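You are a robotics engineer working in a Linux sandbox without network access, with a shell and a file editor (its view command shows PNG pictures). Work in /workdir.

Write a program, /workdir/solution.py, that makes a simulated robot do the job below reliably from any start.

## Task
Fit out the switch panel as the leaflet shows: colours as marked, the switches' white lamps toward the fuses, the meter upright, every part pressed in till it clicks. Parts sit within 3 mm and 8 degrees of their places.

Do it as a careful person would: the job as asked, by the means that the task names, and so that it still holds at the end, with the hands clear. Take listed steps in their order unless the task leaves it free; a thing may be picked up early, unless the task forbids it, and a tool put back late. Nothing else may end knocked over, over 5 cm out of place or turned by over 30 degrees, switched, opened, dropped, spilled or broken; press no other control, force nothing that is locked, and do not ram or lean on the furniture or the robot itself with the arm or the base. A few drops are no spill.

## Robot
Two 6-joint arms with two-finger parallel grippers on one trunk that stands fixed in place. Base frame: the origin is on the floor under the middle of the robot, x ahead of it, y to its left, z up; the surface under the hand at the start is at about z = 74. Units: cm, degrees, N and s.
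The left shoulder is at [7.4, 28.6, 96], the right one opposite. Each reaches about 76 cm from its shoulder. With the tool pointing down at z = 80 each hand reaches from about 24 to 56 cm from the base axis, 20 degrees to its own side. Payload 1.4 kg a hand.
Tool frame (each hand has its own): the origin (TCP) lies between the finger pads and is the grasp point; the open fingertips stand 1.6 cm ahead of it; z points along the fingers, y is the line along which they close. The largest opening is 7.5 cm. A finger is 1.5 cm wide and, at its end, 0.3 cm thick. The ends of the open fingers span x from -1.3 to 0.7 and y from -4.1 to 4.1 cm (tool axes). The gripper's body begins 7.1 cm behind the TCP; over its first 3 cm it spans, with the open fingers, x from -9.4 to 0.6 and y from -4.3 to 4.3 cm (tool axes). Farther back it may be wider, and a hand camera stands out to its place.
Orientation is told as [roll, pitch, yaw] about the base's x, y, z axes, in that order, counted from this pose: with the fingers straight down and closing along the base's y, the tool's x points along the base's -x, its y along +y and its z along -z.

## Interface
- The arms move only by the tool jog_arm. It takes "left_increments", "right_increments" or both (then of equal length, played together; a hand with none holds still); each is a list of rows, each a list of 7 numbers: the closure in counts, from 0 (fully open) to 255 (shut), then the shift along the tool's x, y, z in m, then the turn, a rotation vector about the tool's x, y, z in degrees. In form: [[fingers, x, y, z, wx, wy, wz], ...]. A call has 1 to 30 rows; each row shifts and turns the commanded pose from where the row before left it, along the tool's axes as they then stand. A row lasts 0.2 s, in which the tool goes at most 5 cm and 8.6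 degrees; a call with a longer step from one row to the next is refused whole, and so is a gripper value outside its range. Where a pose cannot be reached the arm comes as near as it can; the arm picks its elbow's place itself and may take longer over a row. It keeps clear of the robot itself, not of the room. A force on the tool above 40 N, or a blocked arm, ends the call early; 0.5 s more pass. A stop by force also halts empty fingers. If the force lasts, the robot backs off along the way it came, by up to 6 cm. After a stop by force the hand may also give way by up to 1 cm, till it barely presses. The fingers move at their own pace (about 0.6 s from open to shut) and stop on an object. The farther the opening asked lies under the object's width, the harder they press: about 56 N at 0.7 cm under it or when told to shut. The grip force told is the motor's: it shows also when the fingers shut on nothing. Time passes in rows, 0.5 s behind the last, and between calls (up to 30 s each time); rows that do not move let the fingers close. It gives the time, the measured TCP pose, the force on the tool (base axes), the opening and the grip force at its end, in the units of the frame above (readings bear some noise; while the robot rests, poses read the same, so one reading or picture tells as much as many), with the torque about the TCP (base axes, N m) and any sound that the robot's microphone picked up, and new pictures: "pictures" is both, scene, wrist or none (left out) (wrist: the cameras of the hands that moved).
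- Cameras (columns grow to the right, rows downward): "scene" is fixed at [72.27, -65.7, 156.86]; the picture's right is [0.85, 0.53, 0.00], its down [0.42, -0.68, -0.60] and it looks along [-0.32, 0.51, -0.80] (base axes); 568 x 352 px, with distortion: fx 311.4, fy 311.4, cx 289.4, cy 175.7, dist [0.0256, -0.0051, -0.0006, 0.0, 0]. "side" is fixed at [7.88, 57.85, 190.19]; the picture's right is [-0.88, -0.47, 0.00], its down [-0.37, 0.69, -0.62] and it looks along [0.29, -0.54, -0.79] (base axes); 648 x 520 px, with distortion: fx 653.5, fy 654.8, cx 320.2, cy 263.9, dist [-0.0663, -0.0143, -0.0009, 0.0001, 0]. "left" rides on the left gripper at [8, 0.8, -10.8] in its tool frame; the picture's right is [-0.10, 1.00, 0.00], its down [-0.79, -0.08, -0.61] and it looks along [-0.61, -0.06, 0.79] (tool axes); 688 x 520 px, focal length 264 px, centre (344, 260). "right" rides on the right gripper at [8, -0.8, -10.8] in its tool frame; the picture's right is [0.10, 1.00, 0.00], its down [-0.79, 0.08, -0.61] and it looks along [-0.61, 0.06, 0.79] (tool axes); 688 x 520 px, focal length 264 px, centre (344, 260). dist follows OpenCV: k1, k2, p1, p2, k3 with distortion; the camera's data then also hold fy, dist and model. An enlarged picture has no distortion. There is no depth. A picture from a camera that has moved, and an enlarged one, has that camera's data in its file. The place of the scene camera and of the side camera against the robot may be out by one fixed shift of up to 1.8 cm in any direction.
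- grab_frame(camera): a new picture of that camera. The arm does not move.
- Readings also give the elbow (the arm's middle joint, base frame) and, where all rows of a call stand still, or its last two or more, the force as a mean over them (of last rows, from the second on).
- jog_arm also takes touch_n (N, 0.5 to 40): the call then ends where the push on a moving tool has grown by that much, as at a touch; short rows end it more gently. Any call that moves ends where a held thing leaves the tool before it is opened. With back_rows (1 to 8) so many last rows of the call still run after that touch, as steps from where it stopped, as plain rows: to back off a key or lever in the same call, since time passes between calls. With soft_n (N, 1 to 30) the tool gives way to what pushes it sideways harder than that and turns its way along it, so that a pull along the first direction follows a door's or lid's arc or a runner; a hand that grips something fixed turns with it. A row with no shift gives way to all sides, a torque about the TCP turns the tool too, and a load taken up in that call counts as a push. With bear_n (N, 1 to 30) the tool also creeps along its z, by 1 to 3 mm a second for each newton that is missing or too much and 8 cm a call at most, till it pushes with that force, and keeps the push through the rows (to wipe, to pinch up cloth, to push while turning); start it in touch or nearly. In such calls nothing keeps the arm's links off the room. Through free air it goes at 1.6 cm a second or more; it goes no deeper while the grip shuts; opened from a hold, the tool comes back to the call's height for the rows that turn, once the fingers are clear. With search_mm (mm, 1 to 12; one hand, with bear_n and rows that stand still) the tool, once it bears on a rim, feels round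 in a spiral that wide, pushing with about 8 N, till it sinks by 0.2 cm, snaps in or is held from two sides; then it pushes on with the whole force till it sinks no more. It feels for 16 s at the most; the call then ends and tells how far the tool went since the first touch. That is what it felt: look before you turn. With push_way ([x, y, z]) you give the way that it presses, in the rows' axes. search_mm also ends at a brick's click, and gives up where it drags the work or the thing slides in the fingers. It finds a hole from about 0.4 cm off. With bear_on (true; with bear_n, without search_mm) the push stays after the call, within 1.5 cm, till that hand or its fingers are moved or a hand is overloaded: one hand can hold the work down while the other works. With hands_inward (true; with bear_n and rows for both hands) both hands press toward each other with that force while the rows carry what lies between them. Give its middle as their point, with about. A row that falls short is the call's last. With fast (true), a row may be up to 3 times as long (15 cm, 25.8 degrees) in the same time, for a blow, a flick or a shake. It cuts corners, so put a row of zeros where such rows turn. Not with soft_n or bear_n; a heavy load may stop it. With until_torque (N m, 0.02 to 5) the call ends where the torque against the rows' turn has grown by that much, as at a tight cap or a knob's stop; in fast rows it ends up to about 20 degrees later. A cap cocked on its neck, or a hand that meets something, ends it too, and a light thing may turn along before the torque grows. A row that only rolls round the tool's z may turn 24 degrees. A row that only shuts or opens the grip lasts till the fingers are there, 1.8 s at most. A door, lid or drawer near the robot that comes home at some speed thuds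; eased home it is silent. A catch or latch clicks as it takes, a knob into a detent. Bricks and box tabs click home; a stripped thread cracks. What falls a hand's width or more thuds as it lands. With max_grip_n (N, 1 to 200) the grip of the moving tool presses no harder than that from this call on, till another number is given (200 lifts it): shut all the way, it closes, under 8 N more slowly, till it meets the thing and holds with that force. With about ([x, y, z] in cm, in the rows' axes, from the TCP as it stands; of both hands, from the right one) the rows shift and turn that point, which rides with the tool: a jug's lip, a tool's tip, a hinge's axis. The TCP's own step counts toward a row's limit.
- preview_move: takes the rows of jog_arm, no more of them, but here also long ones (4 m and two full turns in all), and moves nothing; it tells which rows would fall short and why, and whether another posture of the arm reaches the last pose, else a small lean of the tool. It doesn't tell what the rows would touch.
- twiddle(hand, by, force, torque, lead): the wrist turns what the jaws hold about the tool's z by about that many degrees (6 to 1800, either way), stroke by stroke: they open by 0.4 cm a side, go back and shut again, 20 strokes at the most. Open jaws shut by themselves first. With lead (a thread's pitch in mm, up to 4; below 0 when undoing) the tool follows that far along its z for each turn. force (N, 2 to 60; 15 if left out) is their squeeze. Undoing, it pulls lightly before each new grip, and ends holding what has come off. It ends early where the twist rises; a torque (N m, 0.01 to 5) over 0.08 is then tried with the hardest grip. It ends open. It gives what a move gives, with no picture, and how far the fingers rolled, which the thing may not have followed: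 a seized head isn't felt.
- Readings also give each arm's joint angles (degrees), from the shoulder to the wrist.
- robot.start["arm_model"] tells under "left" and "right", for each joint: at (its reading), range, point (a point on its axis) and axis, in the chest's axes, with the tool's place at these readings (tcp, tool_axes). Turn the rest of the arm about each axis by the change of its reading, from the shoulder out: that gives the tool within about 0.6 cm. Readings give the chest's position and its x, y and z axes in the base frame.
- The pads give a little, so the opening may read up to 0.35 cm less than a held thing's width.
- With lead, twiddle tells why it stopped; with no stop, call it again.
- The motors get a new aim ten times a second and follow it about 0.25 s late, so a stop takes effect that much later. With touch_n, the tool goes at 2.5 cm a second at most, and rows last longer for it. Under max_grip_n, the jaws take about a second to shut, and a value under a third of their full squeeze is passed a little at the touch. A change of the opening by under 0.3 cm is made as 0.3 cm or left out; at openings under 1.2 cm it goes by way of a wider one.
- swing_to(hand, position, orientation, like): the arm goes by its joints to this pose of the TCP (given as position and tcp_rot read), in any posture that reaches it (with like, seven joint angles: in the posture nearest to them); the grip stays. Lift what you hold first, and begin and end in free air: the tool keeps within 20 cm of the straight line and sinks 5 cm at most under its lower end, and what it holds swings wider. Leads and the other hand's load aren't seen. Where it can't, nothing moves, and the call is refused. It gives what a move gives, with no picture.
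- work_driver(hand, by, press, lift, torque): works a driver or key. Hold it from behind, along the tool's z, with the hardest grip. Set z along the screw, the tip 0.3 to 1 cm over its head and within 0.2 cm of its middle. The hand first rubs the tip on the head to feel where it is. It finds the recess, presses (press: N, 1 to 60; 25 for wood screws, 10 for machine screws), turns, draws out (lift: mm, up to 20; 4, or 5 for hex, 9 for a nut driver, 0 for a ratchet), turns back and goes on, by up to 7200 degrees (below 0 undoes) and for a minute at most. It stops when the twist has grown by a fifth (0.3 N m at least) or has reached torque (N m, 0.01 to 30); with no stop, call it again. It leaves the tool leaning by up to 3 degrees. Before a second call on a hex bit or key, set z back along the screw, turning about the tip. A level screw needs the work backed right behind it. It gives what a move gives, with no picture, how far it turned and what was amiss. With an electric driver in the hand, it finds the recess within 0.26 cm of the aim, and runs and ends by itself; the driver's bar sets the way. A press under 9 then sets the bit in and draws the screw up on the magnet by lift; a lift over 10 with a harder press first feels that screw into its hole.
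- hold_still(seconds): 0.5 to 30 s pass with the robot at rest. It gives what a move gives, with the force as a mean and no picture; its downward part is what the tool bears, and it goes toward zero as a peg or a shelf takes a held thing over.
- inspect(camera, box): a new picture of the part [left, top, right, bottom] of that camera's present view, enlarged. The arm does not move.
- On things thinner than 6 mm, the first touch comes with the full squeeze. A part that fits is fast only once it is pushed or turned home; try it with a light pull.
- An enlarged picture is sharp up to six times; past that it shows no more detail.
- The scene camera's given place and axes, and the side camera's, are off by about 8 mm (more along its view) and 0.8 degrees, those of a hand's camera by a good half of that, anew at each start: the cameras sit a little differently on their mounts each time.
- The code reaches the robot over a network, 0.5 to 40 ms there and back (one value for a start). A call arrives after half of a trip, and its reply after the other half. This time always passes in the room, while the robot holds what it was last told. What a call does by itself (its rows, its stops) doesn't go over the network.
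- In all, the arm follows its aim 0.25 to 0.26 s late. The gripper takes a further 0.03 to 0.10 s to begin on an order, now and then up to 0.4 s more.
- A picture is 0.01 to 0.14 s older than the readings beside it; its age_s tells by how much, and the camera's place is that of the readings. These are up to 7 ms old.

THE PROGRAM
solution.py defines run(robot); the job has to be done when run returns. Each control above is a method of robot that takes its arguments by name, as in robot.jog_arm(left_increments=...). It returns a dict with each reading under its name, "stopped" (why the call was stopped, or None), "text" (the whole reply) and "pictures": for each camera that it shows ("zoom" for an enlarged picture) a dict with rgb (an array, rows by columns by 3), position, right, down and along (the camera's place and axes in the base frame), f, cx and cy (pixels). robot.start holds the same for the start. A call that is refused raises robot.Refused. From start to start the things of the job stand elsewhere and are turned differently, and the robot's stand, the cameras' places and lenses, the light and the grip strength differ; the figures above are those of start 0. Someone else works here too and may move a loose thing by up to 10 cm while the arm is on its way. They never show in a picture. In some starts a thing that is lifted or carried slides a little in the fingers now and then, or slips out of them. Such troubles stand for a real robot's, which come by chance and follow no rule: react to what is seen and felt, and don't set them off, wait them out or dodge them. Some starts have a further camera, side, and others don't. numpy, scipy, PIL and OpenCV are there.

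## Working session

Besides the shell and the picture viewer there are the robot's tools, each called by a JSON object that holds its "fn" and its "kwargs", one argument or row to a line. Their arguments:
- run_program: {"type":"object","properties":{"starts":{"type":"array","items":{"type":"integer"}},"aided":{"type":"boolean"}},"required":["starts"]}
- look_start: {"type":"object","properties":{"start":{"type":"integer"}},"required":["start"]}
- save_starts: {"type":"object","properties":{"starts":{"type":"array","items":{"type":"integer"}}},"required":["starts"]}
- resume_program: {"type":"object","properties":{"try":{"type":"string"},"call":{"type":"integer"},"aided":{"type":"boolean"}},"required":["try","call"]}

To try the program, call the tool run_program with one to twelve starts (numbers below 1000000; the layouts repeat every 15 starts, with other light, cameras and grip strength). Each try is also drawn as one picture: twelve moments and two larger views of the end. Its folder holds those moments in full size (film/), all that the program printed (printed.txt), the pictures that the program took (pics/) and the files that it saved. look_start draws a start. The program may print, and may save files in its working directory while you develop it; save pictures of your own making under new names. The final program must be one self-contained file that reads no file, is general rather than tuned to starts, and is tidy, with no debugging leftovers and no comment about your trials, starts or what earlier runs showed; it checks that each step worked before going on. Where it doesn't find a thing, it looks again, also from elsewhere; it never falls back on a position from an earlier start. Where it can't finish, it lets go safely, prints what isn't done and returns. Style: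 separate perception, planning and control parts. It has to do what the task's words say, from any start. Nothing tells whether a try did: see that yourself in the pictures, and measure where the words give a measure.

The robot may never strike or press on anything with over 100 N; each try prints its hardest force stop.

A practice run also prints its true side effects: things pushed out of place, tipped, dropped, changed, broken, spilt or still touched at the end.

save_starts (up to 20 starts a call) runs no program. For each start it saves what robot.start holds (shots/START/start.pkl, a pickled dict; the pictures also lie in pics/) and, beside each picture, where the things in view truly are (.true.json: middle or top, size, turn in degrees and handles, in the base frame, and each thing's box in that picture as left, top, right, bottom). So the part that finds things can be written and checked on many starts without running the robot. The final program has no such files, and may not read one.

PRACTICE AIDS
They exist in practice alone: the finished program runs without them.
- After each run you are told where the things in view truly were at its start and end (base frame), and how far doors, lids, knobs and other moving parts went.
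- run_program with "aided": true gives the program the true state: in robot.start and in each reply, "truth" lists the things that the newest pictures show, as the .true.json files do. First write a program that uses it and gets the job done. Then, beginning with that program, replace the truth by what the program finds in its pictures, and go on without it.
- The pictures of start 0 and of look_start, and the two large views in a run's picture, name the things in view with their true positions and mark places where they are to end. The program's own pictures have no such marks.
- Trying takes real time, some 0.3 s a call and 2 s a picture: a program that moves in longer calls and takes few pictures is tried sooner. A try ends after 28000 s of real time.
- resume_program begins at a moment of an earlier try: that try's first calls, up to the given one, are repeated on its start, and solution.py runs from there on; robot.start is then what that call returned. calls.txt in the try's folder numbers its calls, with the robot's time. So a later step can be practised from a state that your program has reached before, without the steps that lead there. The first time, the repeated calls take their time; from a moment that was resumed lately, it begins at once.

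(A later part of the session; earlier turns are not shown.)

```bash
cd /workdir && cat src/j_handling.py src/f3_recognising.py
```

```text
# =============================================================================================
# The job: handling a part
# =============================================================================================


class Handler:
    """Picks parts up, sets them down, drags them, puts them in and presses them home."""

    def __init__(self, lookout):
        self.lookout, self.scene = lookout, lookout.scene
        self.arms, self.chains = lookout.arms, lookout.chains

    def hover(self, arm, tool, height):
        """Brings the tool to stand this high over a pose."""
        q = arm.chain.joints_for(tool)
        if joint_margin(q) < 0:
            raise Setback("a pose is out of reach")
        self.lookout.go(arm, self.lookout.room(arm).raised(q, height))
        arm.reset_aim()

    def lift(self, arm, height):
        arm.slide_to(arm.chain.tool(self.lookout.room(arm).raised(arm.q, height)), pace=0.7)

    def sight_part(self, arm, kind, expected, again=False):
        """The pose of a loose part as the hand over it sees it. A second look need not be clear."""
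        view = arm.look_at(apply(expected, kind.corners), 14).with_blinds(self.scene.blinds(without=kind))
        finding = track(kind, expected, view)
        if not finding.sure and kind.marked and expected[2, 2] < 0.9:
            reversed_finding = track(kind, expected @ turn(EZ, 180), view)
            reversed_finding.pose = reversed_finding.pose @ turn(EZ, 180)
            finding = best_of([finding, reversed_finding])
        if finding.sure:
            T = finding.pose
            return about(apply(T, kind.shape.centre), pose(align(T[:3, :3] @ expected[2, :3], EZ))) @ T
        absent = finding.support < -0.4 and finding.share < 0.4
        doubtful = finding.support < 0.1 or finding.share < 0.5
        if finding.in_sight > 0.15 and (absent if again else doubtful):
            raise Setback(f"the {kind.name} is not where it was")
        return expected

    def glimpse_panel(self, arm, kind):
        """The panel's pose as the hand over a part's place sees it; None if it is not made out."""
        scene = self.scene
        blinds = scene.part_blinds()
        if arm.grip:
            blinds.append(moved_planes(arm.tool @ arm.grip.pose, arm.grip.kind.hull))
        around = apply(scene.panel @ kind.mouth, corners([-7, -5, 0], [7, 5, 0]))
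        for look in (lambda: arm.look_at(around), arm.look):
            panel = near_panel(scene.panel, look().with_blinds(blinds))
            if panel is not None:
                scene.panel = levelled(panel)
                return panel
        return None

    def sight_panel(self, arm, kind):
        """Like glimpse_panel, but where that fails the hand leaves to seek the panel."""
        panel = self.glimpse_panel(arm, kind)
        if panel is None:
            self.lookout.seek_panel()
        return panel

    def pick(self, arm, kind, transfer):
        """Takes a part from the bench and lifts it."""
        part, grasp, fingers = transfer.start, transfer.grasp, hand_balls(transfer.opening)
        clearance = height_of(carried(part @ grasp, fingers)) + TABLE - foot_of(kind, part)
        height = np.ptp(apply(part, kind.corners)[:, 2]) + 0.9 - clearance
        above = np.clip(0.15 - clearance, 0, 0.15) * EZ
        arm.set_opening(transfer.opening)
        self.hover(arm, part @ grasp, height)
        part = self.sight_part(arm, kind, part)
        if np.linalg.norm((apply(part @ grasp, TIP) - apply(arm.tool, TIP))[:2]) > 0.25:
            arm.slide_to(shift(height * EZ) @ part @ grasp)
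        for _ in range(2):
            arm.reach(shift(above) @ part @ grasp)
            part = self.sight_part(arm, kind, part, again=True)
            miss = np.linalg.norm(apply(part @ grasp, TIP) + above - apply(arm.tool, TIP))
            if miss < 0.18:
                break
        if miss > 0.5:
            raise Setback(f"the fingers do not get round the {kind.name}")
        if kind.flat:
            arm.slide_to(shift(-np.clip(clearance, 0, 0.3) * EZ) @ part @ grasp, -1.0 * EZ)
        in_hand = inv(arm.tool) @ part
        arm.grip = Grip(kind, in_hand, transfer.width, transfer.opening)
        arm.set_opening(0, max_grip_n=kind.squeeze)
        if transfer.purpose != "fetch" and arm.opening > transfer.width + 0.3:
            arm.grip = None
            arm.set_opening(transfer.opening)
            raise Setback(f"the jaws have caught the {kind.name} by an edge")
        arm.grip.pose = pinched(kind, in_hand, grasp, square=arm.opening < transfer.width + 0.1)
        self.scene.lost[kind] = apply(self.scene.loose.pop(kind), kind.shape.centre)
        self.lift(arm, 3)
        self.check_grip(arm)

    def check_grip(self, arm):
        """Makes sure that the hand has the part, and finds how it sits there."""
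        grip, tool = arm.grip, arm.tool
        if arm.opening < 0.5 * grip.width - 0.1:
            self.scene.lost[grip.kind], arm.grip = apply(tool, TIP) * [1, 1, 0] + (TABLE + 0.6) * EZ, None
            raise Setback(f"the {grip.kind.name} is not in the hand")
        view = arm.look_at(apply(tool @ grip.pose, grip.kind.corners), 14)
        finding = held_finding(grip.kind, tool @ grip.pose, view, tool)
        if finding.sure:
            grip.pose = inv(tool) @ finding.pose

    def release(self, arm):
        """Eases off, lets the part go and lifts the hand. Gives the part's pose."""
        part, opening = arm.tool @ arm.grip.pose, max(arm.grip.opening, arm.opening + 2 * JAW_ROOM)
        height = apply(part, arm.grip.kind.corners)[:, 2].max() + 1 - apply(arm.tool, TIP)[2]
        arm.glide([(arm.aim_for(arm.tool), 3)], shake=0, rest=1)
        arm.grip = None
        arm.set_opening(opening)
        self.lift(arm, max(height, 1.5))
        return part

    def put_down(self, arm, goal=None):
        """Sets the held part down on the table, in this pose if that can be done."""
        grip = arm.grip
        for _ in range(3):
            goal = resting_goal(self.chains, arm.chain, self.scene, grip, goal)
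            if goal is None:
                raise Setback(f"there is no place for the {grip.kind.name}")
            x, y, height = (arm.tool - grip.tools(goal))[:3, 3]
            if np.hypot(x, y) < 0.8 and height < 3:
                break
            self.hover(arm, grip.tools(goal), 1.2)
            self.check_grip(arm)
        arm.slide_to(grip.tools(goal), -1.5 * EZ, apply(goal, grip.kind.shape.centre))
        self.scene.loose[grip.kind] = settled(grip.kind, self.release(arm))

    def free_hand(self, arm):
        """After a setback: lifts the hand clear, and sets down what it still holds."""
        if arm is self.lookout.active:
            self.lift(arm, 2.5)
        if arm.grip:
            self.check_grip(arm)
            self.put_down(arm)

    def insert(self, arm):
        """Starts the held part into its place, and leaves it standing there."""
        scene, grip, kind = self.scene, arm.grip, arm.grip.kind

        def way_in(panel, attempt):
            ways = entries(arm.chain, scene.bodies(), grip, panel @ kind.mouth)
            if not ways:
                raise Setback(f"the {kind.name} sits badly in the hand")
            return ways[attempt % len(ways)]

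        for attempt in range(4):
            tool = grip.tools(scene.panel @ kind.mouth @ way_in(scene.panel, attempt).slant)
            eye_height = (tool @ arm.chain.mount)[2, 3] - scene.panel[2, 3]
            self.hover(arm, tool, max(2.2 if kind.over else 1.0, 4.5 - eye_height))
            self.check_grip(arm)
            panel = self.sight_panel(arm, kind)
            if panel is None:
                continue
            depth = self.enter(arm, panel @ kind.mouth, way_in(panel, attempt))
            if depth > 0.35:
                self.release(arm)
                scene.fitted[kind] = kind.mouth @ shift(-depth * EZ)
                return
            self.lift(arm, 1.0)
        raise Setback(f"the {kind.name} does not find its way in")

    def enter(self, arm, mouth, way):
        """Tries a way in with a light push, and tells how deep the part got."""
        grip, point = arm.grip, mouth[:3, 3]

        def aim(T, force):
            return arm.aim_for(grip.tools(mouth @ T), -force * EZ, point)

        def part(force):
            return inv(mouth) @ arm.pushing_tool(-force * EZ, point) @ grip.pose

        arm.reach(grip.tools(mouth @ shift(0.3 * EZ) @ way.first))
        arm.glide([(aim(shift(-0.15 * EZ) @ way.first, 1), 8), (aim(way.swept, 2), 12)], rest=8)
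        place = (part(2) @ inv(way.tilt))[:3, 3] * [1, 1, 0] + 0.03 * way.way
        arm.glide([(aim(shift(place) @ way.last, 2), 12)])
        for _ in range(3 if grip.kind.flat else 0):
            offset = self.rim_offset(arm)
            if offset is None:
                break
            if abs(offset[1]) > 0.55:
                return 0
            place -= offset
            arm.glide([(aim(shift(place) @ way.last, 1), 8)], rest=8)
        return -part(2)[2, 3]

    def rim_offset(self, arm):
        """How far off its slot's middle a held fuse is seen to stand; None if too little to matter."""
        grip = arm.grip
        panel = self.glimpse_panel(arm, grip.kind)
        if panel is None:
            return None
        x, y, _ = apply(inv(panel @ grip.kind.mouth) @ arm.tool, grip.pose[:3, 3])
        return np.array([x, y, 0]) if abs(x) > 0.085 or abs(y) > 0.18 else None

    def drag(self, kind, touch):
        """Drags a part over the table with the fingertips on its top."""
        arm, part = self.arms[touch.hand], self.scene.loose[kind]
        arm.set_opening(0, max_grip_n=10)
        self.hover(arm, shift(touch.point) @ touch.stance, 1.2)
        part = self.sight_part(arm, kind, part)
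        point = top_of(kind, part)
        arm.reach(shift(point + 0.3 * EZ) @ touch.stance)
        arm.slide_to(shift(point) @ touch.stance, -3 * EZ, point)
        path = point + np.linspace(0, touch.way, int(np.linalg.norm(touch.way) / 0.35) + 2)
        force = 1.5 * unit(touch.way) - 3 * EZ
        arm.glide([(arm.aim_for(shift(place) @ touch.stance, force, place), 1) for place in path], shake=0.3)
        gone = (arm.tool @ inv(touch.stance))[:3, 3] - point
        self.scene.loose[kind] = shift(gone * [1, 1, 0]) @ grounded(kind, part)
        self.lift(arm, 2.5)

    def press(self, kind):
        """Presses a part that stands in its place till it clicks, or with all the arm's strength."""
        scene = self.scene
        touch = pressing_touch(self.chains, scene, kind)
        if touch is None:
            raise Setback(f"there is no way to press the {kind.name}")
        arm = self.arms[touch.hand]
        arm.set_opening(touch.opening, max_grip_n=10)
        self.hover(arm, shift(touch.point) @ touch.stance, 1.0 + kind.bite)
        panel = self.sight_panel(arm, kind)
        if panel is None:
            raise Setback("the panel is not where it was")
        point = top_of(kind, panel @ scene.fitted[kind])
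        arm.reach(shift(point + (0 if kind.bite else 0.4) * EZ) @ touch.stance, tolerance=0.13, tries=7)
        try:
            if kind.bite:
                arm.set_opening(0, max_grip_n=60)
                if abs(arm.opening - np.ptp(kind.corners[:, 0])) > 0.5:
                    raise Setback(f"the jaws do not close on the {kind.name}")
                touch.stance = shift(-point) @ arm.tool
            arm.bear_down(touch, point, max(scene.fitted[kind][2, 3] - kind.seat[2, 3], 0))
        finally:
            if kind.bite:
                arm.set_opening(touch.opening)
        self.lift(arm, 2.5)
# =============================================================================================
# Perception: telling the parts and their poses, on the bench, in the hand and in the panel
# =============================================================================================

# How far a pose may stray from the expected one: degrees about three axes, then cm along them.
RESTING = [1.5, 1.5, 15, 1, 1, 0.1]
STAYING = [1, 1, 8, 0.5, 0.5, 0.2]
LEANING = [25, 25, 25, 1, 1, 0.3]
GRIPPED = [0.3, 0.3, 0.3, 0.02, 0.02, 0.02]
PINCHED = [2, 4, 2, 0.25, 0.1, 0.25]
SLIPPED = [12, 25, 12, 0.6, 0.2, 0.6]
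PLUGGED = [4, 4, 2, 0.12, 0.12, 0.8]


class Finding:
    """A part's pose as fitted to a view, and how well outlines and colours bear it out.

    Where it is known which part to expect, very good outlines do without the colours.
    """

    def __init__(self, kind, guess, view, spread, reach=0.4, least_support=0.1, known=False, **options):
        reaches = [r for r in (0.7, 0.4, 0.25, 0.12, 0.07, 0.05) if r <= reach]
        fit = fit_shape(kind.shape, guess, [view], spread, reaches, **options)
        patch = patch_for(kind.shape, view, apply(fit.pose, kind.shape.centre), 0.3, 2)
        self.kind, self.pose, self.share = kind, fit.pose, fit.share * (fit.count > 25)
        self.support, self.in_sight = patch.support(kind.shape, fit.pose)
        self.score = (self.support + self.share) / 2 * ramp(self.in_sight, 0, 0.3)
        outlined = known and self.share > (0.74 if kind.clear else 0.8)
        self.sure = outlined or self.share > 0.68 and self.support > least_support


def best_of(findings):
    return max(findings, key=lambda finding: finding.score, default=None)


def either_way(kind, T):
    """The pose, and for a part with a mark also the pose with the mark at the other end."""
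    return [T, T @ turn(EZ, 180)] if kind.marked else [T]


def leaning_finding(kind, guesses, view, height):
    """The best fit of a part that leans on something, with its foot at this height."""
    tilts = [np.eye(4)] + [turn(rot(angle * EZ) @ EX, 22) for angle in range(0, 360, 60)]
    finding = best_of(Finding(kind, about(apply(T, kind.shape.centre), tilt) @ T, view, LEANING)
                      for T in guesses for tilt in tilts)
    finding = Finding(kind, finding.pose, view, LEANING)
    ray = apply(finding.pose, kind.shape.centre) - view.eye
    finding.pose = shift(ray / ray[2] * (height - foot_of(kind, finding.pose))) @ finding.pose
    return finding


def resting_finding(kind, view, near, slack):
    """The likeliest pose of a part that lies on a level top, close to a point of that top."""
    guesses = rough_poses(kind.shape, kind.rests, view, near, slack, count=6)
    findings = sorted((Finding(kind, T, view, RESTING) for T in guesses), key=lambda f: -f.score)
    best = findings[0]
    if best.support < 0:
        return best
    slides = (-1.2, -0.6, 0, 0.6, 1.2) if kind.shape.radius > 5 else (0,)
    best = best_of([best] + [Finding(kind, T @ shift(slide * EX), view, RESTING)
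                             for T in either_way(kind, best.pose) for slide in slides])
    if best.share < 0.8 and best.support > 0.25:
        leaning = leaning_finding(kind, [finding.pose for finding in findings[:3]], view, near[2])
        if leaning.share > max(best.share + 0.15, 0.8):
            return leaning
    return best


def recognise(kinds, view, point, slack, tops):
    """The part of these kinds that the view shows near a point, on the table or on one of the tops.

    tops are pairs of a height and the convex body whose top it is.
    """
    nears = [view.on_level(view.project(point), height + 0.6) - 0.6 * EZ for height, _ in tops]
    nears = [near for near, (_, planes) in zip(nears, tops)
             if depth_in(planes, near - 0.2 * EZ) > -slack / 2]
    nears.append(view.on_level(view.project(point), TABLE + 0.6) - 0.6 * EZ)
    findings = [resting_finding(kind, view, near, slack + 0.3 * kind.shape.radius)
                for kind in kinds for near in nears]

    def borne(finding):
        x, y, _ = apply(finding.pose, finding.kind.shape.centre)
        under = [height for height, planes in tops if depth_in(planes, [x, y, height - 0.2]) > 0]
        return abs(foot_of(finding.kind, finding.pose) - max(under, default=TABLE)) < 0.6

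    return best_of(finding for finding in findings
                   if finding.sure and finding.in_sight > 0.5 and borne(finding))


def track(kind, guess, view):
    """The fit of a part that has stayed about where it was."""
    _, slid = patch_for(kind.shape, view, apply(guess, kind.shape.centre), 1.4).slide(kind.shape, guess)
    findings = [Finding(kind, T, view, STAYING, reach, known=True)
                for T in (guess, slid) for reach in (0.25, 0.7)]
    return best_of(finding for finding in findings if finding.in_sight >= min(findings[0].in_sight, 0.2))


def pinched(kind, in_hand, grasp, square):
    """A part's pose in the hand after the jaws have centred it, and maybe squared it up."""
    along = in_hand[1, :3]
    axis = np.sign(along) * (np.abs(along) == np.abs(along).max())
    planned = angle_between(grasp[:3, 1], axis) < 1
    T = about(TIP, pose(align(in_hand[:3, :3] @ axis, EY))) @ in_hand if square or planned else in_hand
    return shift(-apply(T, apply(grasp, TIP) if planned else kind.shape.centre)[1] * EY) @ T


def held_finding(kind, guess, view, tool):
    """The fit of a part in the hand; it may have slid or swung, and its colours may be in shade."""
    options = dict(least_support=-0.6, known=True, axes=tool[:3, :3])
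    best = best_of(Finding(kind, guess, view, PINCHED, reach, **options) for reach in (0.25, 0.7))
    if best.share < 0.8:
        slips = [tool @ about(TIP, nudge(twist * size)) @ inv(tool)
                 for twist in np.diag([0, 18, 0, 0.5, 0, 0.5])[[1, 3, 5]] for size in (-2, -1, 1, 2)]
        other = best_of(Finding(kind, slip @ guess, view, SLIPPED, **options) for slip in slips)
        if other.sure and other.score > best.score + 0.1:
            return other
    unmoved = Finding(kind, guess, view, GRIPPED, 0.12, **options)
    return unmoved if unmoved.sure and unmoved.share > best.share - 0.06 else best


def plugged_finding(kind, panel, view):
    """The fit of a part that stands in its place in the panel, at whatever depth."""
    guesses = [panel @ kind.mouth @ shift(-depth * EZ) for depth in np.arange(kind.depth, 0, -0.35)]
    return best_of(Finding(kind, T, view, PLUGGED, 0.25, known=kind.clear, axes=panel[:3, :3])
                   for T in guesses)


def stands_in(kind, T):
    """Whether a part with this pose in the panel's frame has gone into its place, and straight."""
    slant = np.abs(T[2, :2])
    depth = kind.mouth[2, 3] - T[2, 3]
    return np.all((slant < 0.12) & (slant * kind.plug < 0.38)) and depth > (0.08 if kind.flat else 0.2)


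def stuck_finding(kind, panel, view):
    """The fit of a part that has stuck at a slant in the mouth of its place."""
    return best_of(Finding(kind, panel @ kind.mouth @ turn(axis, angle) @ shift(-0.2 * EZ), view, LEANING)
                   for axis in (EX, EY) for angle in (-24, -12, 12, 24))


def near_panel(panel, view):
    """The panel's pose as this view shows it, if it has stayed about where it was; else None."""
    for spread, reaches, least in (([0.6, 0.6, 1.2, 0.4, 0.4, 0.15], (0.25, 0.12, 0.07), 35),
                                   ([0.6, 0.6, 4, 1.5, 1.5, 0.15], (1.5, 1, 0.7, 0.4, 0.25, 0.12, 0.07), 55)):
        fit = fit_shape(PANEL, panel, [view], spread, reaches)
        if fit.count > least and fit.share > np.interp(fit.count, [50, 100], [0.8, 0.62]):
            return fit.pose
    return None


def settled(kind, T):
    """The pose in which a part that is let go in this pose, just over the table, comes to rest."""
    rest = rest_pose(kind.shape, -T[2, :3])
    tipped = align(T[:3, :3] @ rest[2, :3], EZ) @ T[:3, :3]
    return pose(tipped @ rest[:3, :3].T, [*apply(T, kind.shape.centre)[:2], TABLE]) @ rest


def grounded(kind, T):
    """A part's pose as seen, rid of the slight errors that would have it hang over the table or sink in."""
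    foot = foot_of(kind, T) - TABLE
    if abs(foot) > 0.7:
        return T
    rest = settled(kind, T)
    return rest if angle_between(rest[2, :3], T[2, :3]) < 6 else shift(-foot * EZ) @ T
```

```bash
cd /workdir && cat src/i_looking.py src/d_catalogue.py
```

```text
# =============================================================================================
# The job: going about and looking
# =============================================================================================

PARKED = {hand: np.array([SIDE[hand] * 35, -12, 88, 72, 0, 0]) for hand in HANDS}
BENCH = np.array([[x, y, TABLE + 0.3] for x in np.arange(24, 80, 1.5) for y in np.arange(-64, 48, 2.0)])
PANEL_SPOTS = np.array([[x, y, 0] for x in (-13.5, -8, 0, 8, 13.5) for y in (-6.8, 6.8)], float)


class Lookout:
    """Moves the arms through free air, one at a time, and keeps the scene up to date."""

    def __init__(self, robot):
        self.arms = {}
        self.arms.update({hand: Arm(robot, hand, self.arms) for hand in HANDS})
        self.chains = [arm.chain for arm in self.arms.values()]
        self.scene = Scene()
        self.active = None

    def park(self):
        if self.active:
            self.go(self.active, PARKED[self.active.hand], settle=False)
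            self.active = None

    def room(self, arm):
        load = apply(arm.grip.pose, arm.grip.kind.skin) if arm.grip else None
        return Room(arm.chain, self.scene.bodies(), arm.opening, load)

    def go(self, arm, q, settle=True):
        """Takes an arm to these joint angles, after the other has made room."""
        if self.active is not arm:
            self.park()
            self.active = arm
        route = self.room(arm).route(arm.aim + SAG, q) if joint_margin(q) >= 0 else None
        if route is None:
            raise Setback("there is no free way")
        arm.move(route, settle, step=2.5 if arm.grip else 3.8)

    def viewpoints(self, arm, points, distances, elevations, without=None):
        """Free joint angles from which the hand's camera shows these points, and the shares shown."""
        q = gazes(arm.chain, points.mean(axis=0), distances, elevations, range(0, 360, 30))
        q = q[self.room(arm).gap(q) > 3]
        blinds = self.scene.blinds(without) if without else []
        shares = in_sight(arm.chain, q, points, blinds, arm.opening, arm.framing()).mean(axis=1)
        kept = shares >= max(0.88 * shares.max(initial=0), 0.4)
        return q[kept], shares[kept]

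    def overlook(self, arm, x, y):
        """A wide view of the bench around a place, from high above and from the arm's side."""
        target = np.array([x, y, TABLE])
        way = heading(arm.chain.base[:3, 3] - target)
        q = gazes(arm.chain, target, (34, 40, 46), (50, 60, 70, 80), [way], [18])
        q = q[self.room(arm).gap(q) > 5]
        if not len(q):
            raise Setback("there is no viewpoint")
        eyes = apply(arm.chain.tool(q), arm.chain.mount[:3, 3])
        self.go(arm, q[np.argmin(np.abs(q[:, 5]) + 3 * np.linalg.norm(eyes - target - 42 * EZ, axis=1))])
        return arm.look()

    def stand_by(self):
        """Draws both arms in, and has each camera learn the bench's colour."""
        for arm in self.arms.values():
            arm.reset_aim()
            arm.move([PARKED[arm.hand]], settle=False)
        for arm in self.arms.values():
            arm.wood = wood_colour(self.overlook(arm, 45, SIDE[arm.hand] * 25).rgb)
            self.sight_fingertips(arm)

    def seek_panel(self, within=0.0):
        """Finds the panel from high above; a known pose is kept if it holds within so many cm."""
        scene = self.scene
        first, second = HANDS if self.active is self.arms["left"] else HANDS[::-1]
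        for y, hand in ((0, first), (0, second), (-25, "right"), (25, "left")):
            view = self.overlook(self.arms[hand], 50, y)
            seen = near_panel(scene.panel, view.with_blinds(scene.part_blinds())) if scene.surveyed else None
            if seen is None:
                fit = find_panel(panel_with(tuple(scene.fitted)), view)
                seen = fit and fit.pose
            if seen is not None:
                seen = levelled(seen)
                if not within or np.abs(apply(seen - scene.panel, PANEL_SPOTS)).max() > within:
                    scene.panel = seen
                return
        raise Setback("the panel is not to be seen")

    def sight_panel(self, arm, lost):
        guess = self.scene.panel
        for anew in (lost, True):
            if anew:
                fit = find_panel(PANEL, arm.look())
                guess = fit.pose if fit else guess
            view = arm.look_at(apply(guess, PANEL.vertices), 14)
            fit = fit_shape(PANEL, guess, [view], [4, 4, 4, 3, 3, 3],
                            (1.5, 1, 0.7, 0.4, 0.25, 0.15, 0.08, 0.06))
            if fit.share > 0.6 and fit.count > 250:
                return Sighting(arm.chain, arm.q, fit)
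        return None

    def sight_fingertips(self, arm):
        for side in {-1, 1} - {np.sign(tip[1]) for tip, _ in arm.chain.fingertips}:
            tip = np.array([0.6, side * (arm.opening / 2 + 0.185), 1.58])
            ray = find_fingertip(arm.look_at(apply(arm.tool, [tip])), arm.tool, tip)
            if ray is not None:
                arm.chain.fingertips.append((tip, ray))

    def calibrate_arms(self):
        """Has each arm view the panel from many sides; again if the sightings do not agree."""
        for _ in range(3):
            self.seek_panel()
            sightings = []
            for arm in self.arms.values():
                known, spots = [], apply(self.scene.panel, PANEL_SPOTS)
                choices, _ = self.viewpoints(arm, spots, (19, 26, 33), (42, 60, 78))
                for _ in range(14):
                    q = most_telling(arm.chain, known, choices)
                    choices = choices[np.abs(choices - q).max(axis=1) > 1]
                    self.go(arm, q)
                    sighting = self.sight_panel(arm, lost=not known)
                    self.sight_fingertips(arm)
                    if sighting:
                        known.append(q)
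                        sightings.append(sighting)
                        self.scene.panel = calibrate(sightings, self.scene.panel)
                    if len(known) == 10:
                        break
            if sum(sighting.miss(self.scene.panel) < 0.6 for sighting in sightings) >= 17:
                return
        raise Setback("the arms could not be calibrated")

    def survey_furniture(self):
        """Finds the leaflet and the wooden block."""
        scene, views = self.scene, []
        for places in (((62, 32), (62, 5), (62, -15), (66, -45)), ((45, -45), (40, -10), (40, 5), (42, 35))):
            views += [self.overlook(self.arms["left" if y > 0 else "right"], x, y) for x, y in places]
            leaflet = find_leaflet(views)
            if leaflet is not None:
                scene.others[LEAFLET] = leaflet
                wooden_block = find_wooden_block(views, scene.blinds(without=WOODEN_BLOCK))
                if wooden_block is not None:
                    scene.others[WOODEN_BLOCK] = wooden_block
                    return
        if LEAFLET not in scene.others:
            raise Setback("the leaflet is not to be seen")

    def search_views(self, interest):
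        """Wide views, one after another, each of the most that is still of interest on the bench."""
        blinds, choices = self.scene.blinds(), []
        for arm in self.arms.values():
            foot = arm.chain.base[:3, 3]
            targets = [(x, foot[1] + y, TABLE) for x in (32, 44, 56, 66) for y in range(-30, 31, 12)]
            q = np.concatenate([gazes(arm.chain, target, [34], (55, 75), range(0, 360, 45), [18])
                                for target in targets])
            q = q[self.room(arm).gap(q) > 4]
            q = q[::len(q) // 250 + 1]
            eyes = apply(arm.chain.tool(q), arm.chain.mount[:3, 3])
            sights = (in_sight(arm.chain, q, BENCH, blinds, arm.opening, arm.framing())
                      * ramp(np.linalg.norm(BENCH - eyes[:, None], axis=2), 60, 38))
            choices += zip([arm] * len(q), q, sights)
        while True:
            gains = [sight @ interest * (1.4 if arm is self.active else 1) for arm, _, sight in choices]
            arm, q, sight = choices[np.argmax(gains)]
            interest = interest * 0.05 ** sight
            try:
                self.go(arm, q)
                yield arm, arm.look()
            except Setback as setback:
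                print(f"A viewpoint is left out: {setback}")
                yield arm, None

    def seek(self, kinds, near=None, count=14):
        """Searches the bench for these parts, first around a place where they may be."""
        scene, examined, interest = self.scene, [], np.ones(len(BENCH))
        if near is not None:
            interest /= (1 + np.sum((BENCH - near)[:, :2] ** 2, axis=1) / 60) ** 2
        for arm, view in itertools.islice(self.search_views(interest), count):
            colours = {colour for kind in kinds if kind not in scene.loose for colour in kind.colours}
            blinds = scene.part_blinds() + scene.print_blinds()
            for colour, place, on_wood in find_blobs(view, colours, blinds) if view else ():
                missing = [kind for kind in kinds if kind not in scene.loose and colour in kind.colours]
                on_panel = ray_entry(scene.tops()[0][1], view.eye, place[None], 0.5)[0] < 1
                if (missing and np.linalg.norm(place - view.eye) < 58
                        and (near is not None and colour != "black" if on_panel else on_wood)
                        and gap_to(scene.part_bodies(), np.r_[place, 0][None]) > 0.5
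                        and sum(c == colour and np.linalg.norm(p - place) < 2 for c, p in examined) < 3):
                    examined.append((colour, place))
                    self.examine(arm, missing, place, 2)
            if all(kind in scene.loose for kind in kinds):
                return

    def examine(self, arm, kinds, place, slack):
        """Takes an enlarged picture of a place, and notes the part that lies there."""
        reach = 1.2 * max(kind.shape.radius for kind in kinds) + slack
        view = arm.look_at(place + corners([-reach, -reach, 0], [reach, reach, 1]) * [0.8, 0.8, 1])
        blinds = self.scene.blinds(without=kinds[0])
        finding = recognise(kinds, view.with_blinds(blinds), place, slack, self.scene.tops())
        if finding:
            self.scene.loose[finding.kind] = grounded(finding.kind, finding.pose)
        return finding

    def close_views(self, kind, points, elevations, count=3):
        """Gives a hand that sees these points: where it stands, and then from one new side after another."""
        arm, choices = self.active, []
        if arm:
            framing = arm.framing().with_blinds(self.scene.blinds(without=kind))
            way = framing.eye - points.mean(axis=0)
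            if (np.linalg.norm(way) < 25 and angle_between(way, EZ) < 72
                    and np.mean(framing.shows(points, 20, 0.2)) > 0.75):
                yield arm
        for arm in self.arms.values():
            q, shares = self.viewpoints(arm, points, (18, 26, 36), elevations, without=kind)
            ways = apply(arm.chain.tool(q), arm.chain.mount[:3, 3]) - points.mean(axis=0)
            costs = (np.abs(q - arm.q).max(axis=1) / 60 + np.linalg.norm(ways, axis=1) / 10 - 6 * shares
                     + 1.5 * (arm is not self.active))
            choices += zip(costs, [arm] * len(q), q, ways)
        for _ in range(count if choices else 0):
            _, arm, q, way = min(choices, key=lambda choice: choice[0])
            choices = [(cost + 3 * (angle_between(way, other) < 35), *rest, other)
                       for cost, *rest, other in choices]
            self.go(arm, q)
            yield arm

    def follow(self, arm, kind, expected):
        """The fit of a part that lies about as expected and in good sight, or None."""
        view = arm.look_at(apply(expected, kind.corners), 14).with_blinds(self.scene.blinds())
        finding = best_of(track(kind, T, view) for T in either_way(kind, expected))
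        return finding if finding.sure and finding.in_sight > 0.6 else None

    def measure(self, kind):
        """Finds out how a loose part lies, beginning where it is expected."""
        scene = self.scene
        expected = scene.loose.pop(kind, None)
        if expected is not None:
            scene.lost[kind] = apply(expected, kind.shape.centre)
        near = scene.lost.get(kind)
        if near is not None:
            around = near + corners([-2, -2, 0], [2, 2, 0.5])
            points = around if expected is None else apply(expected, kind.skin)
            upper = points[points[:, 2] > points[:, 2].mean()]
            for arm in self.close_views(kind, upper, (55, 70, 85), count=1):
                finding = None if expected is None else self.follow(arm, kind, expected)
                if (finding is None or finding.share < 0.8) and self.examine(arm, [kind], near, 3.5):
                    return
                if finding:
                    scene.loose[kind] = grounded(kind, finding.pose)
                    return
        self.seek([kind], near)
        if kind not in scene.loose:
            raise Setback(f"the {kind.name} is not to be seen")

    def measure_fitted(self, kind):
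        """Finds out how a part stands in its place; if it does not, it counts as loose or lost."""
        scene = self.scene
        place = scene.panel @ scene.fitted[kind]
        points, stuck = apply(place, kind.skin), []
        for arm in self.close_views(kind, points[points[:, 2] > points[:, 2].max() - 0.3], (40, 55)):
            reach = kind.shape.radius + 3
            view = arm.look_at(place[:3, 3] + corners([-reach, -reach, 0.8], [reach, reach, 2]))
            panel = near_panel(scene.panel, view.with_blinds(scene.part_blinds()))
            if panel is None:
                panel = near_panel(scene.panel, arm.look().with_blinds(scene.part_blinds()))
            if panel is None:
                raise Setback("the panel is not where it was")
            scene.panel, view = levelled(panel), view.with_blinds(scene.blinds(without=kind))
            finding = plugged_finding(kind, panel, view)
            if finding.sure and stands_in(kind, inv(panel) @ finding.pose):
                scene.fitted[kind] = inv(panel) @ finding.pose
                return
            stuck += [finding, stuck_finding(kind, panel, view)]
        del scene.fitted[kind]
        scene.lost[kind] = apply(place, kind.shape.centre)
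        finding = best_of(finding for finding in stuck if finding.sure)
        if finding:
            scene.loose[kind] = finding.pose
        raise Setback(f"the {kind.name} does not stand in its place")
# The panel's frame: origin in the middle of its face, x along it, y toward the fuses, z up.
# A part's frame: origin in the middle of the end that goes in first, axes as the panel's.

TABLE = 74.0
PANEL_HEIGHT = 3.8
RAIL_HEIGHT = 0.95
COLUMNS = (-10.5, -6.5, -2.5, 1.5)
SWITCH_COLOURS = ("yellow", "blue", "green", "red")
FUSE_COLOURS = ("orange", "red", "blue", "yellow")
SWITCH_ROW, FUSE_ROW = -2.0, 4.0
COVER_AT, METER_AT, OUTLET_AT, KEY_AT = (-4.5, FUSE_ROW), (8.8, 3.6), (10.6, -2.0), (5.8, -2.0)


def panel_shape():
    arc = np.radians(np.arange(0, 91, 30))
    outline = [0.57 * np.c_[np.cos(arc + k * np.pi / 2), np.sin(arc + k * np.pi / 2)]
               + np.multiply(signs, [12.92, 6.22])
               for k, signs in enumerate([(1, 1), (-1, 1), (-1, -1), (1, -1)])]
    prisms = [Prism("black", np.concatenate(outline), 0.18 - PANEL_HEIGHT, 0),
              block("hole", 15.4, 1.4, 0, RAIL_HEIGHT, COVER_AT),
              block("hole", 1.245, 0.845, 0, 0, KEY_AT), block("hole", 4.445, 2.445, 0, 0, METER_AT),
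              disc("hole", 2.845, 0, 0, OUTLET_AT)]
    for x, switch, fuse in zip(COLUMNS, SWITCH_COLOURS, FUSE_COLOURS):
        prisms += [block("hole", 2.045, 3.645, 0, 0, (x, SWITCH_ROW)),
                   block("hole", 1.945, 0.545, RAIL_HEIGHT, RAIL_HEIGHT, (x, FUSE_ROW)),
                   block(switch, 2.43, 0.43, 0.02, 0.02, (x, -4.6)),
                   block(fuse, 0.84, 0.84, 0.02, 0.02, (x - 0.9, 2.0))]
    return Shape(prisms, spacing=0.25)


def fuse_shape(colour):
    blades = [block("metal", 0.53, 0.05, 0, 0.675, (x, 0)) for x in (-0.465, 0.465)]
    return Shape([block(colour, 1.88, 0.51, 0.675, 1.9, bevel=0.06)] + blades, spacing=0.09)


def switch_shape(colour):
    return Shape([block(colour, 2.0, 3.58, 0, 2.0, bevel=0.11),
                  block("black", 2.4, 4.2, 1.98, 2.31, bevel=0.1),
                  block(colour, 1.95, 3.36, 2.3, 3.5, bevel=0.2),
                  block("white", 1.17, 0.83, 3.51, 3.51, (0, 0.93))])


def meter_shape():
    scale = [block(colour, 1.24, 0.45, 2.83, 2.83, (x, 0.65))
             for colour, x in (("red", -1.24), ("yellow", 0), ("green", 1.24))]
    return Shape([block("black", 4.4, 2.4, 0, 1.8, bevel=0.11),
                  block("black", 5.0, 3.0, 1.8, 2.8, bevel=0.12),
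                  block("white", 4.45, 2.44, 2.82, 2.82)] + scale)


PANEL = panel_shape()
COVER = Shape(frame("white", 16.08, 2.13, 0.29, 0, 0.45) + frame("white", 16.0, 2.05, 0.28, 2.35, 2.38))
OUTLET = Shape([disc("black", 2.8, 0, 1.94, bevel=0.1), disc("black", 3.6, 1.94, 3.0),
                disc("metal", 2.39, 3.0, 3.0), disc("black", 1.95, 3.01, 3.01)])
KEY = Shape([block("red", 2.95, 0.66, 1.92, 3.79, bevel=0.17), disc("red", 2.0, 1.6, 1.92),
             block("red", 1.17, 0.77, 0, 1.6, bevel=0.08)])
WOODEN_BLOCK = Shape([block("timber", 19.0, 5.0, 0, 1.7), block("hole", 1.3, 0.9, 1.7, 1.7, (7, 0))]
                     + [block("hole", 2.0, 0.6, 1.7, 1.7, (x, 0)) for x in (-7, -3.5, 0, 3.5)], 0.25)

LEAFLET = Shape([Prism("white", [[-9.65, 0], [9.65, 0], [0, 26.5]], -21, 21)], spacing=0.8)


class Kind:
    """A part: its shape, how it may lie, and where and how it goes into the panel.

    rests are the directions that may point down; on the first few, steady, it may be set down.
    jaws are its axes along which it can be gripped, and turns the turns that leave it alike.
    It starts to go in at the height mouth, is home depth lower, and its fit is plug wide.
    """

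    def __init__(self, name, shape, at, mouth, depth, plug, rests, steady, jaws, turns=(0, 180),
                 solids=None, squeeze=30, over=False, hollow=0.0, bite=0.0):
        self.name, self.shape, self.colour = name, shape, shape.prisms[0].colour
        self.colours = {self.colour, "white"} if name == "volt meter" else {self.colour}
        self.mouth, self.depth, self.plug = shift([*at, mouth]), depth, np.array(plug)
        self.seat = self.mouth @ shift(-depth * EZ)
        self.rests = [rest_pose(shape, down) for down in rests]
        self.steady = self.rests[:steady]
        self.jaws, self.turns = jaws, turn(EZ, np.array(turns))
        self.marked = len(turns) == 1
        self.clear = shape is COVER
        self.flat = np.min(shape.high - shape.low) < 1
        self.solids, self.squeeze = solids or shape.solids, squeeze
        self.over = over        # it goes over a rail instead of into a hole
        self.hollow = hollow    # the gap that the fingertips leave when they press on its top
        self.bite = bite        # a slender part is pressed home in a grip that covers this much of it
        vertices = np.concatenate([solid.vertices for solid in self.solids])
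        self.hull, self.corners = hull_planes(vertices), vertices[ConvexHull(vertices).vertices]
        self.skin = np.r_[self.corners, shape.core[::len(shape.core) // 40]]


def foot_of(kind, T):
    """The height of a part's lowest point."""
    return apply(T, kind.corners)[..., 2].min(axis=-1)


FUSES = [Kind(colour + " fuse", fuse_shape(colour), (x, FUSE_ROW), RAIL_HEIGHT, 0.92, (1.9, 0.5),
              [EY, EX, EZ], 1, (EX, EY, EZ), solids=[block(colour, 1.88, 0.51, 0, 1.9)], bite=0.6)
         for colour, x in zip(FUSE_COLOURS, COLUMNS)]
FUSE_COVER = Kind("fuse cover", COVER, COVER_AT, RAIL_HEIGHT, RAIL_HEIGHT, (15.4, 1.4),
                  [-EZ, EY, EZ], 2, (EY, EZ), solids=[block("white", 16.0, 2.06, 0, 2.38)],
                  squeeze=15, over=True)
SWITCHES = [Kind(colour + " switch", switch_shape(colour), (x, SWITCH_ROW), 0, 1.98, (2.0, 3.6),
                 [-EZ, (1, 0, -0.1), (-1, 0, -0.1), (0, 1, -0.15), (0, -1, -0.15), EZ], 3,
                 (EX, EY, EZ), turns=(0,)) for colour, x in zip(SWITCH_COLOURS, COLUMNS)]
VOLT_METER = Kind("volt meter", meter_shape(), METER_AT, 0, 1.8, (4.4, 2.4),
                  [-EZ, (0, 1, -0.15), (0, -1, -0.15), (1, 0, -0.15), (-1, 0, -0.15), EZ], 3,
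                  (EX, EY, EZ), turns=(0,))
POWER_OUTLET = Kind("power outlet", OUTLET, OUTLET_AT, 0, 1.94, (2.8, 2.8),
                    [-EZ, (0, 1, -0.2), EZ], 2, (EX,), turns=range(0, 360, 20), hollow=2.5)
MASTER_KEY = Kind("master key", KEY, KEY_AT, 0, 1.6, (1.2, 0.8),
                  [(0, 1, 0.35), (0, 1, -0.35), EX, EZ, -EZ], 1, (EX, EY), squeeze=60, bite=1.2)
PARTS = [*FUSES, FUSE_COVER, *SWITCHES, VOLT_METER, POWER_OUTLET, MASTER_KEY]   # the leaflet's order


@functools.lru_cache(maxsize=None)
def panel_with(kinds):
    """The panel's shape with these parts pressed home; the clear cover and its contents left out."""
    filled = [kind.seat[:2, 3] for kind in kinds]
    shown = [kind for kind in kinds if FUSE_COVER not in kinds or kind not in [*FUSES, FUSE_COVER]]
    bare = [prism for prism in PANEL.prisms
            if not any(np.allclose(prism.outline.mean(axis=0), at, atol=0.1) for at in filled)]
    parts = [prism.moved(kind.seat[:3, 3]) for kind in shown for prism in kind.shape.prisms]
    return Shape(bare + parts, spacing=0.25)


# The hand, in the tool's frame. A finger's outline as x, z, and its thickness at each z.
FINGER_OUTLINE = np.array([[0.6, -7.1], [0.6, 1.58], [-0.48, 1.58], [-1.65, 0], [-3.3, -2], [-5, -4],
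                           [-9.4, -5.6], [-9.4, -7.1]])
FINGER_THICKNESS = ([-7.1, -5.5, -3.5, -1.5, 0, 1.58], [2.35, 2.35, 1.45, 0.75, 0.42, 0.28])
PALM = corners([-9.4, -4.6, -10.1], [0.6, 4.6, -5.6])
TIP = np.array([0.06, 0, 1.58])
FINGERTIP_CORNERS = corners([-0.48, -0.28, 1.58], [0.6, 0.28, 1.58])       # of the shut hand
WIDEST = 7.5


def finger_points(outline, opening):
    """Points on the inner and outer faces of the two fingers."""
    x, z = outline.T
    thickness = np.interp(z, *FINGER_THICKNESS)
    return [np.concatenate([np.c_[x, side * (opening / 2 + share * thickness), z] for share in (0, 1)])
            for side in (-1, 1)]


def hand_blinds(tool, opening):
    """The fingers and the palm as convex bodies."""
    tips = finger_points(np.r_[FINGER_OUTLINE[1:6], [[0.6, -4]]], opening)
    roots = finger_points(np.r_[FINGER_OUTLINE[[0, 5, 6, 7]], [[0.6, -4]]], opening)
    return [moved_planes(tool, hull_planes(points)) for points in tips + roots + [PALM]]


def dense_outline():
    points = []
    for start, end in zip(FINGER_OUTLINE[:-1], FINGER_OUTLINE[1:]):
        share = 0.0
        while share < 1:
            points.append(start + share * (end - start))
            share += np.interp(points[-1][1], [-5, 0], [1.6, 0.45]) / np.linalg.norm(end - start)
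    return np.array(points + [[-0.3, 0.5], [-0.8, -0.7], [-1.3, -2], [-2, -3.5]])


def doubted(balls):
    """Balls that allow for more doubt the farther they lie from the fingertips."""
    distance = np.linalg.norm((balls[:, :3] - TIP)[:, ::2], axis=1)
    return np.c_[balls[:, :3], balls[:, 3] + 0.04 * np.maximum(distance - 0.6, 0)]


FINGER_BALLS = doubted(np.array([[*point, 0] for points in finger_points(dense_outline(), 0)
                                 for point in points]))
HAND_BALLS = doubted(np.array(
    [[x, y, -8.6, 1.7] for x in (-8.2, -5.7, -3.2, -0.7) for y in (-3.4, -1.1, 1.1, 3.4)]
    + [[-4.4, 0, z, 3.3] for z in (-12, -14.5, -17, -19.5)]
    + [[x, 0, -12.3, 1.0] for x in (0, 2, 4, 6)]
    + [[*point, 0.3] for point in apply(pose(rot(-37.6 * EY), [8.7, 0, -11.8]),
                                        corners([-1, -1.9, -1], [1, 1.9, 1]))]))
LINK_BALLS = {1: [[0, 0, z, 4.5] for z in (8, 14, 20, 26)],
              2: [[x, 0, 6, 4.2] for x in (0, 6, 12, 18, 24.5)],
              3: [[3.5, 0, 0, 4], [7.4, 0, 0, 3.8], [7.4, 0, 4, 3.6], [7.4, 0, 7, 3.6]]}


def hand_balls(opening):
    """The hand as points with radii, at one opening or at each of several."""
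    sides = np.r_[np.repeat([-0.5, 0.5], len(FINGER_BALLS) // 2), np.zeros(len(HAND_BALLS))]
    return np.r_[FINGER_BALLS, HAND_BALLS] + np.multiply.outer(opening, np.outer(sides, [0, 1, 0, 0]))


def carried(T, balls):
    balls = np.asarray(balls, float)
    points = apply(T, balls[..., :3])
    return np.concatenate([points, np.broadcast_to(balls[..., 3:], points.shape[:-1] + (1,))], -1)


def link_balls(frames):
    return np.concatenate([carried(frames[link], balls) for link, balls in LINK_BALLS.items()], -2)
```

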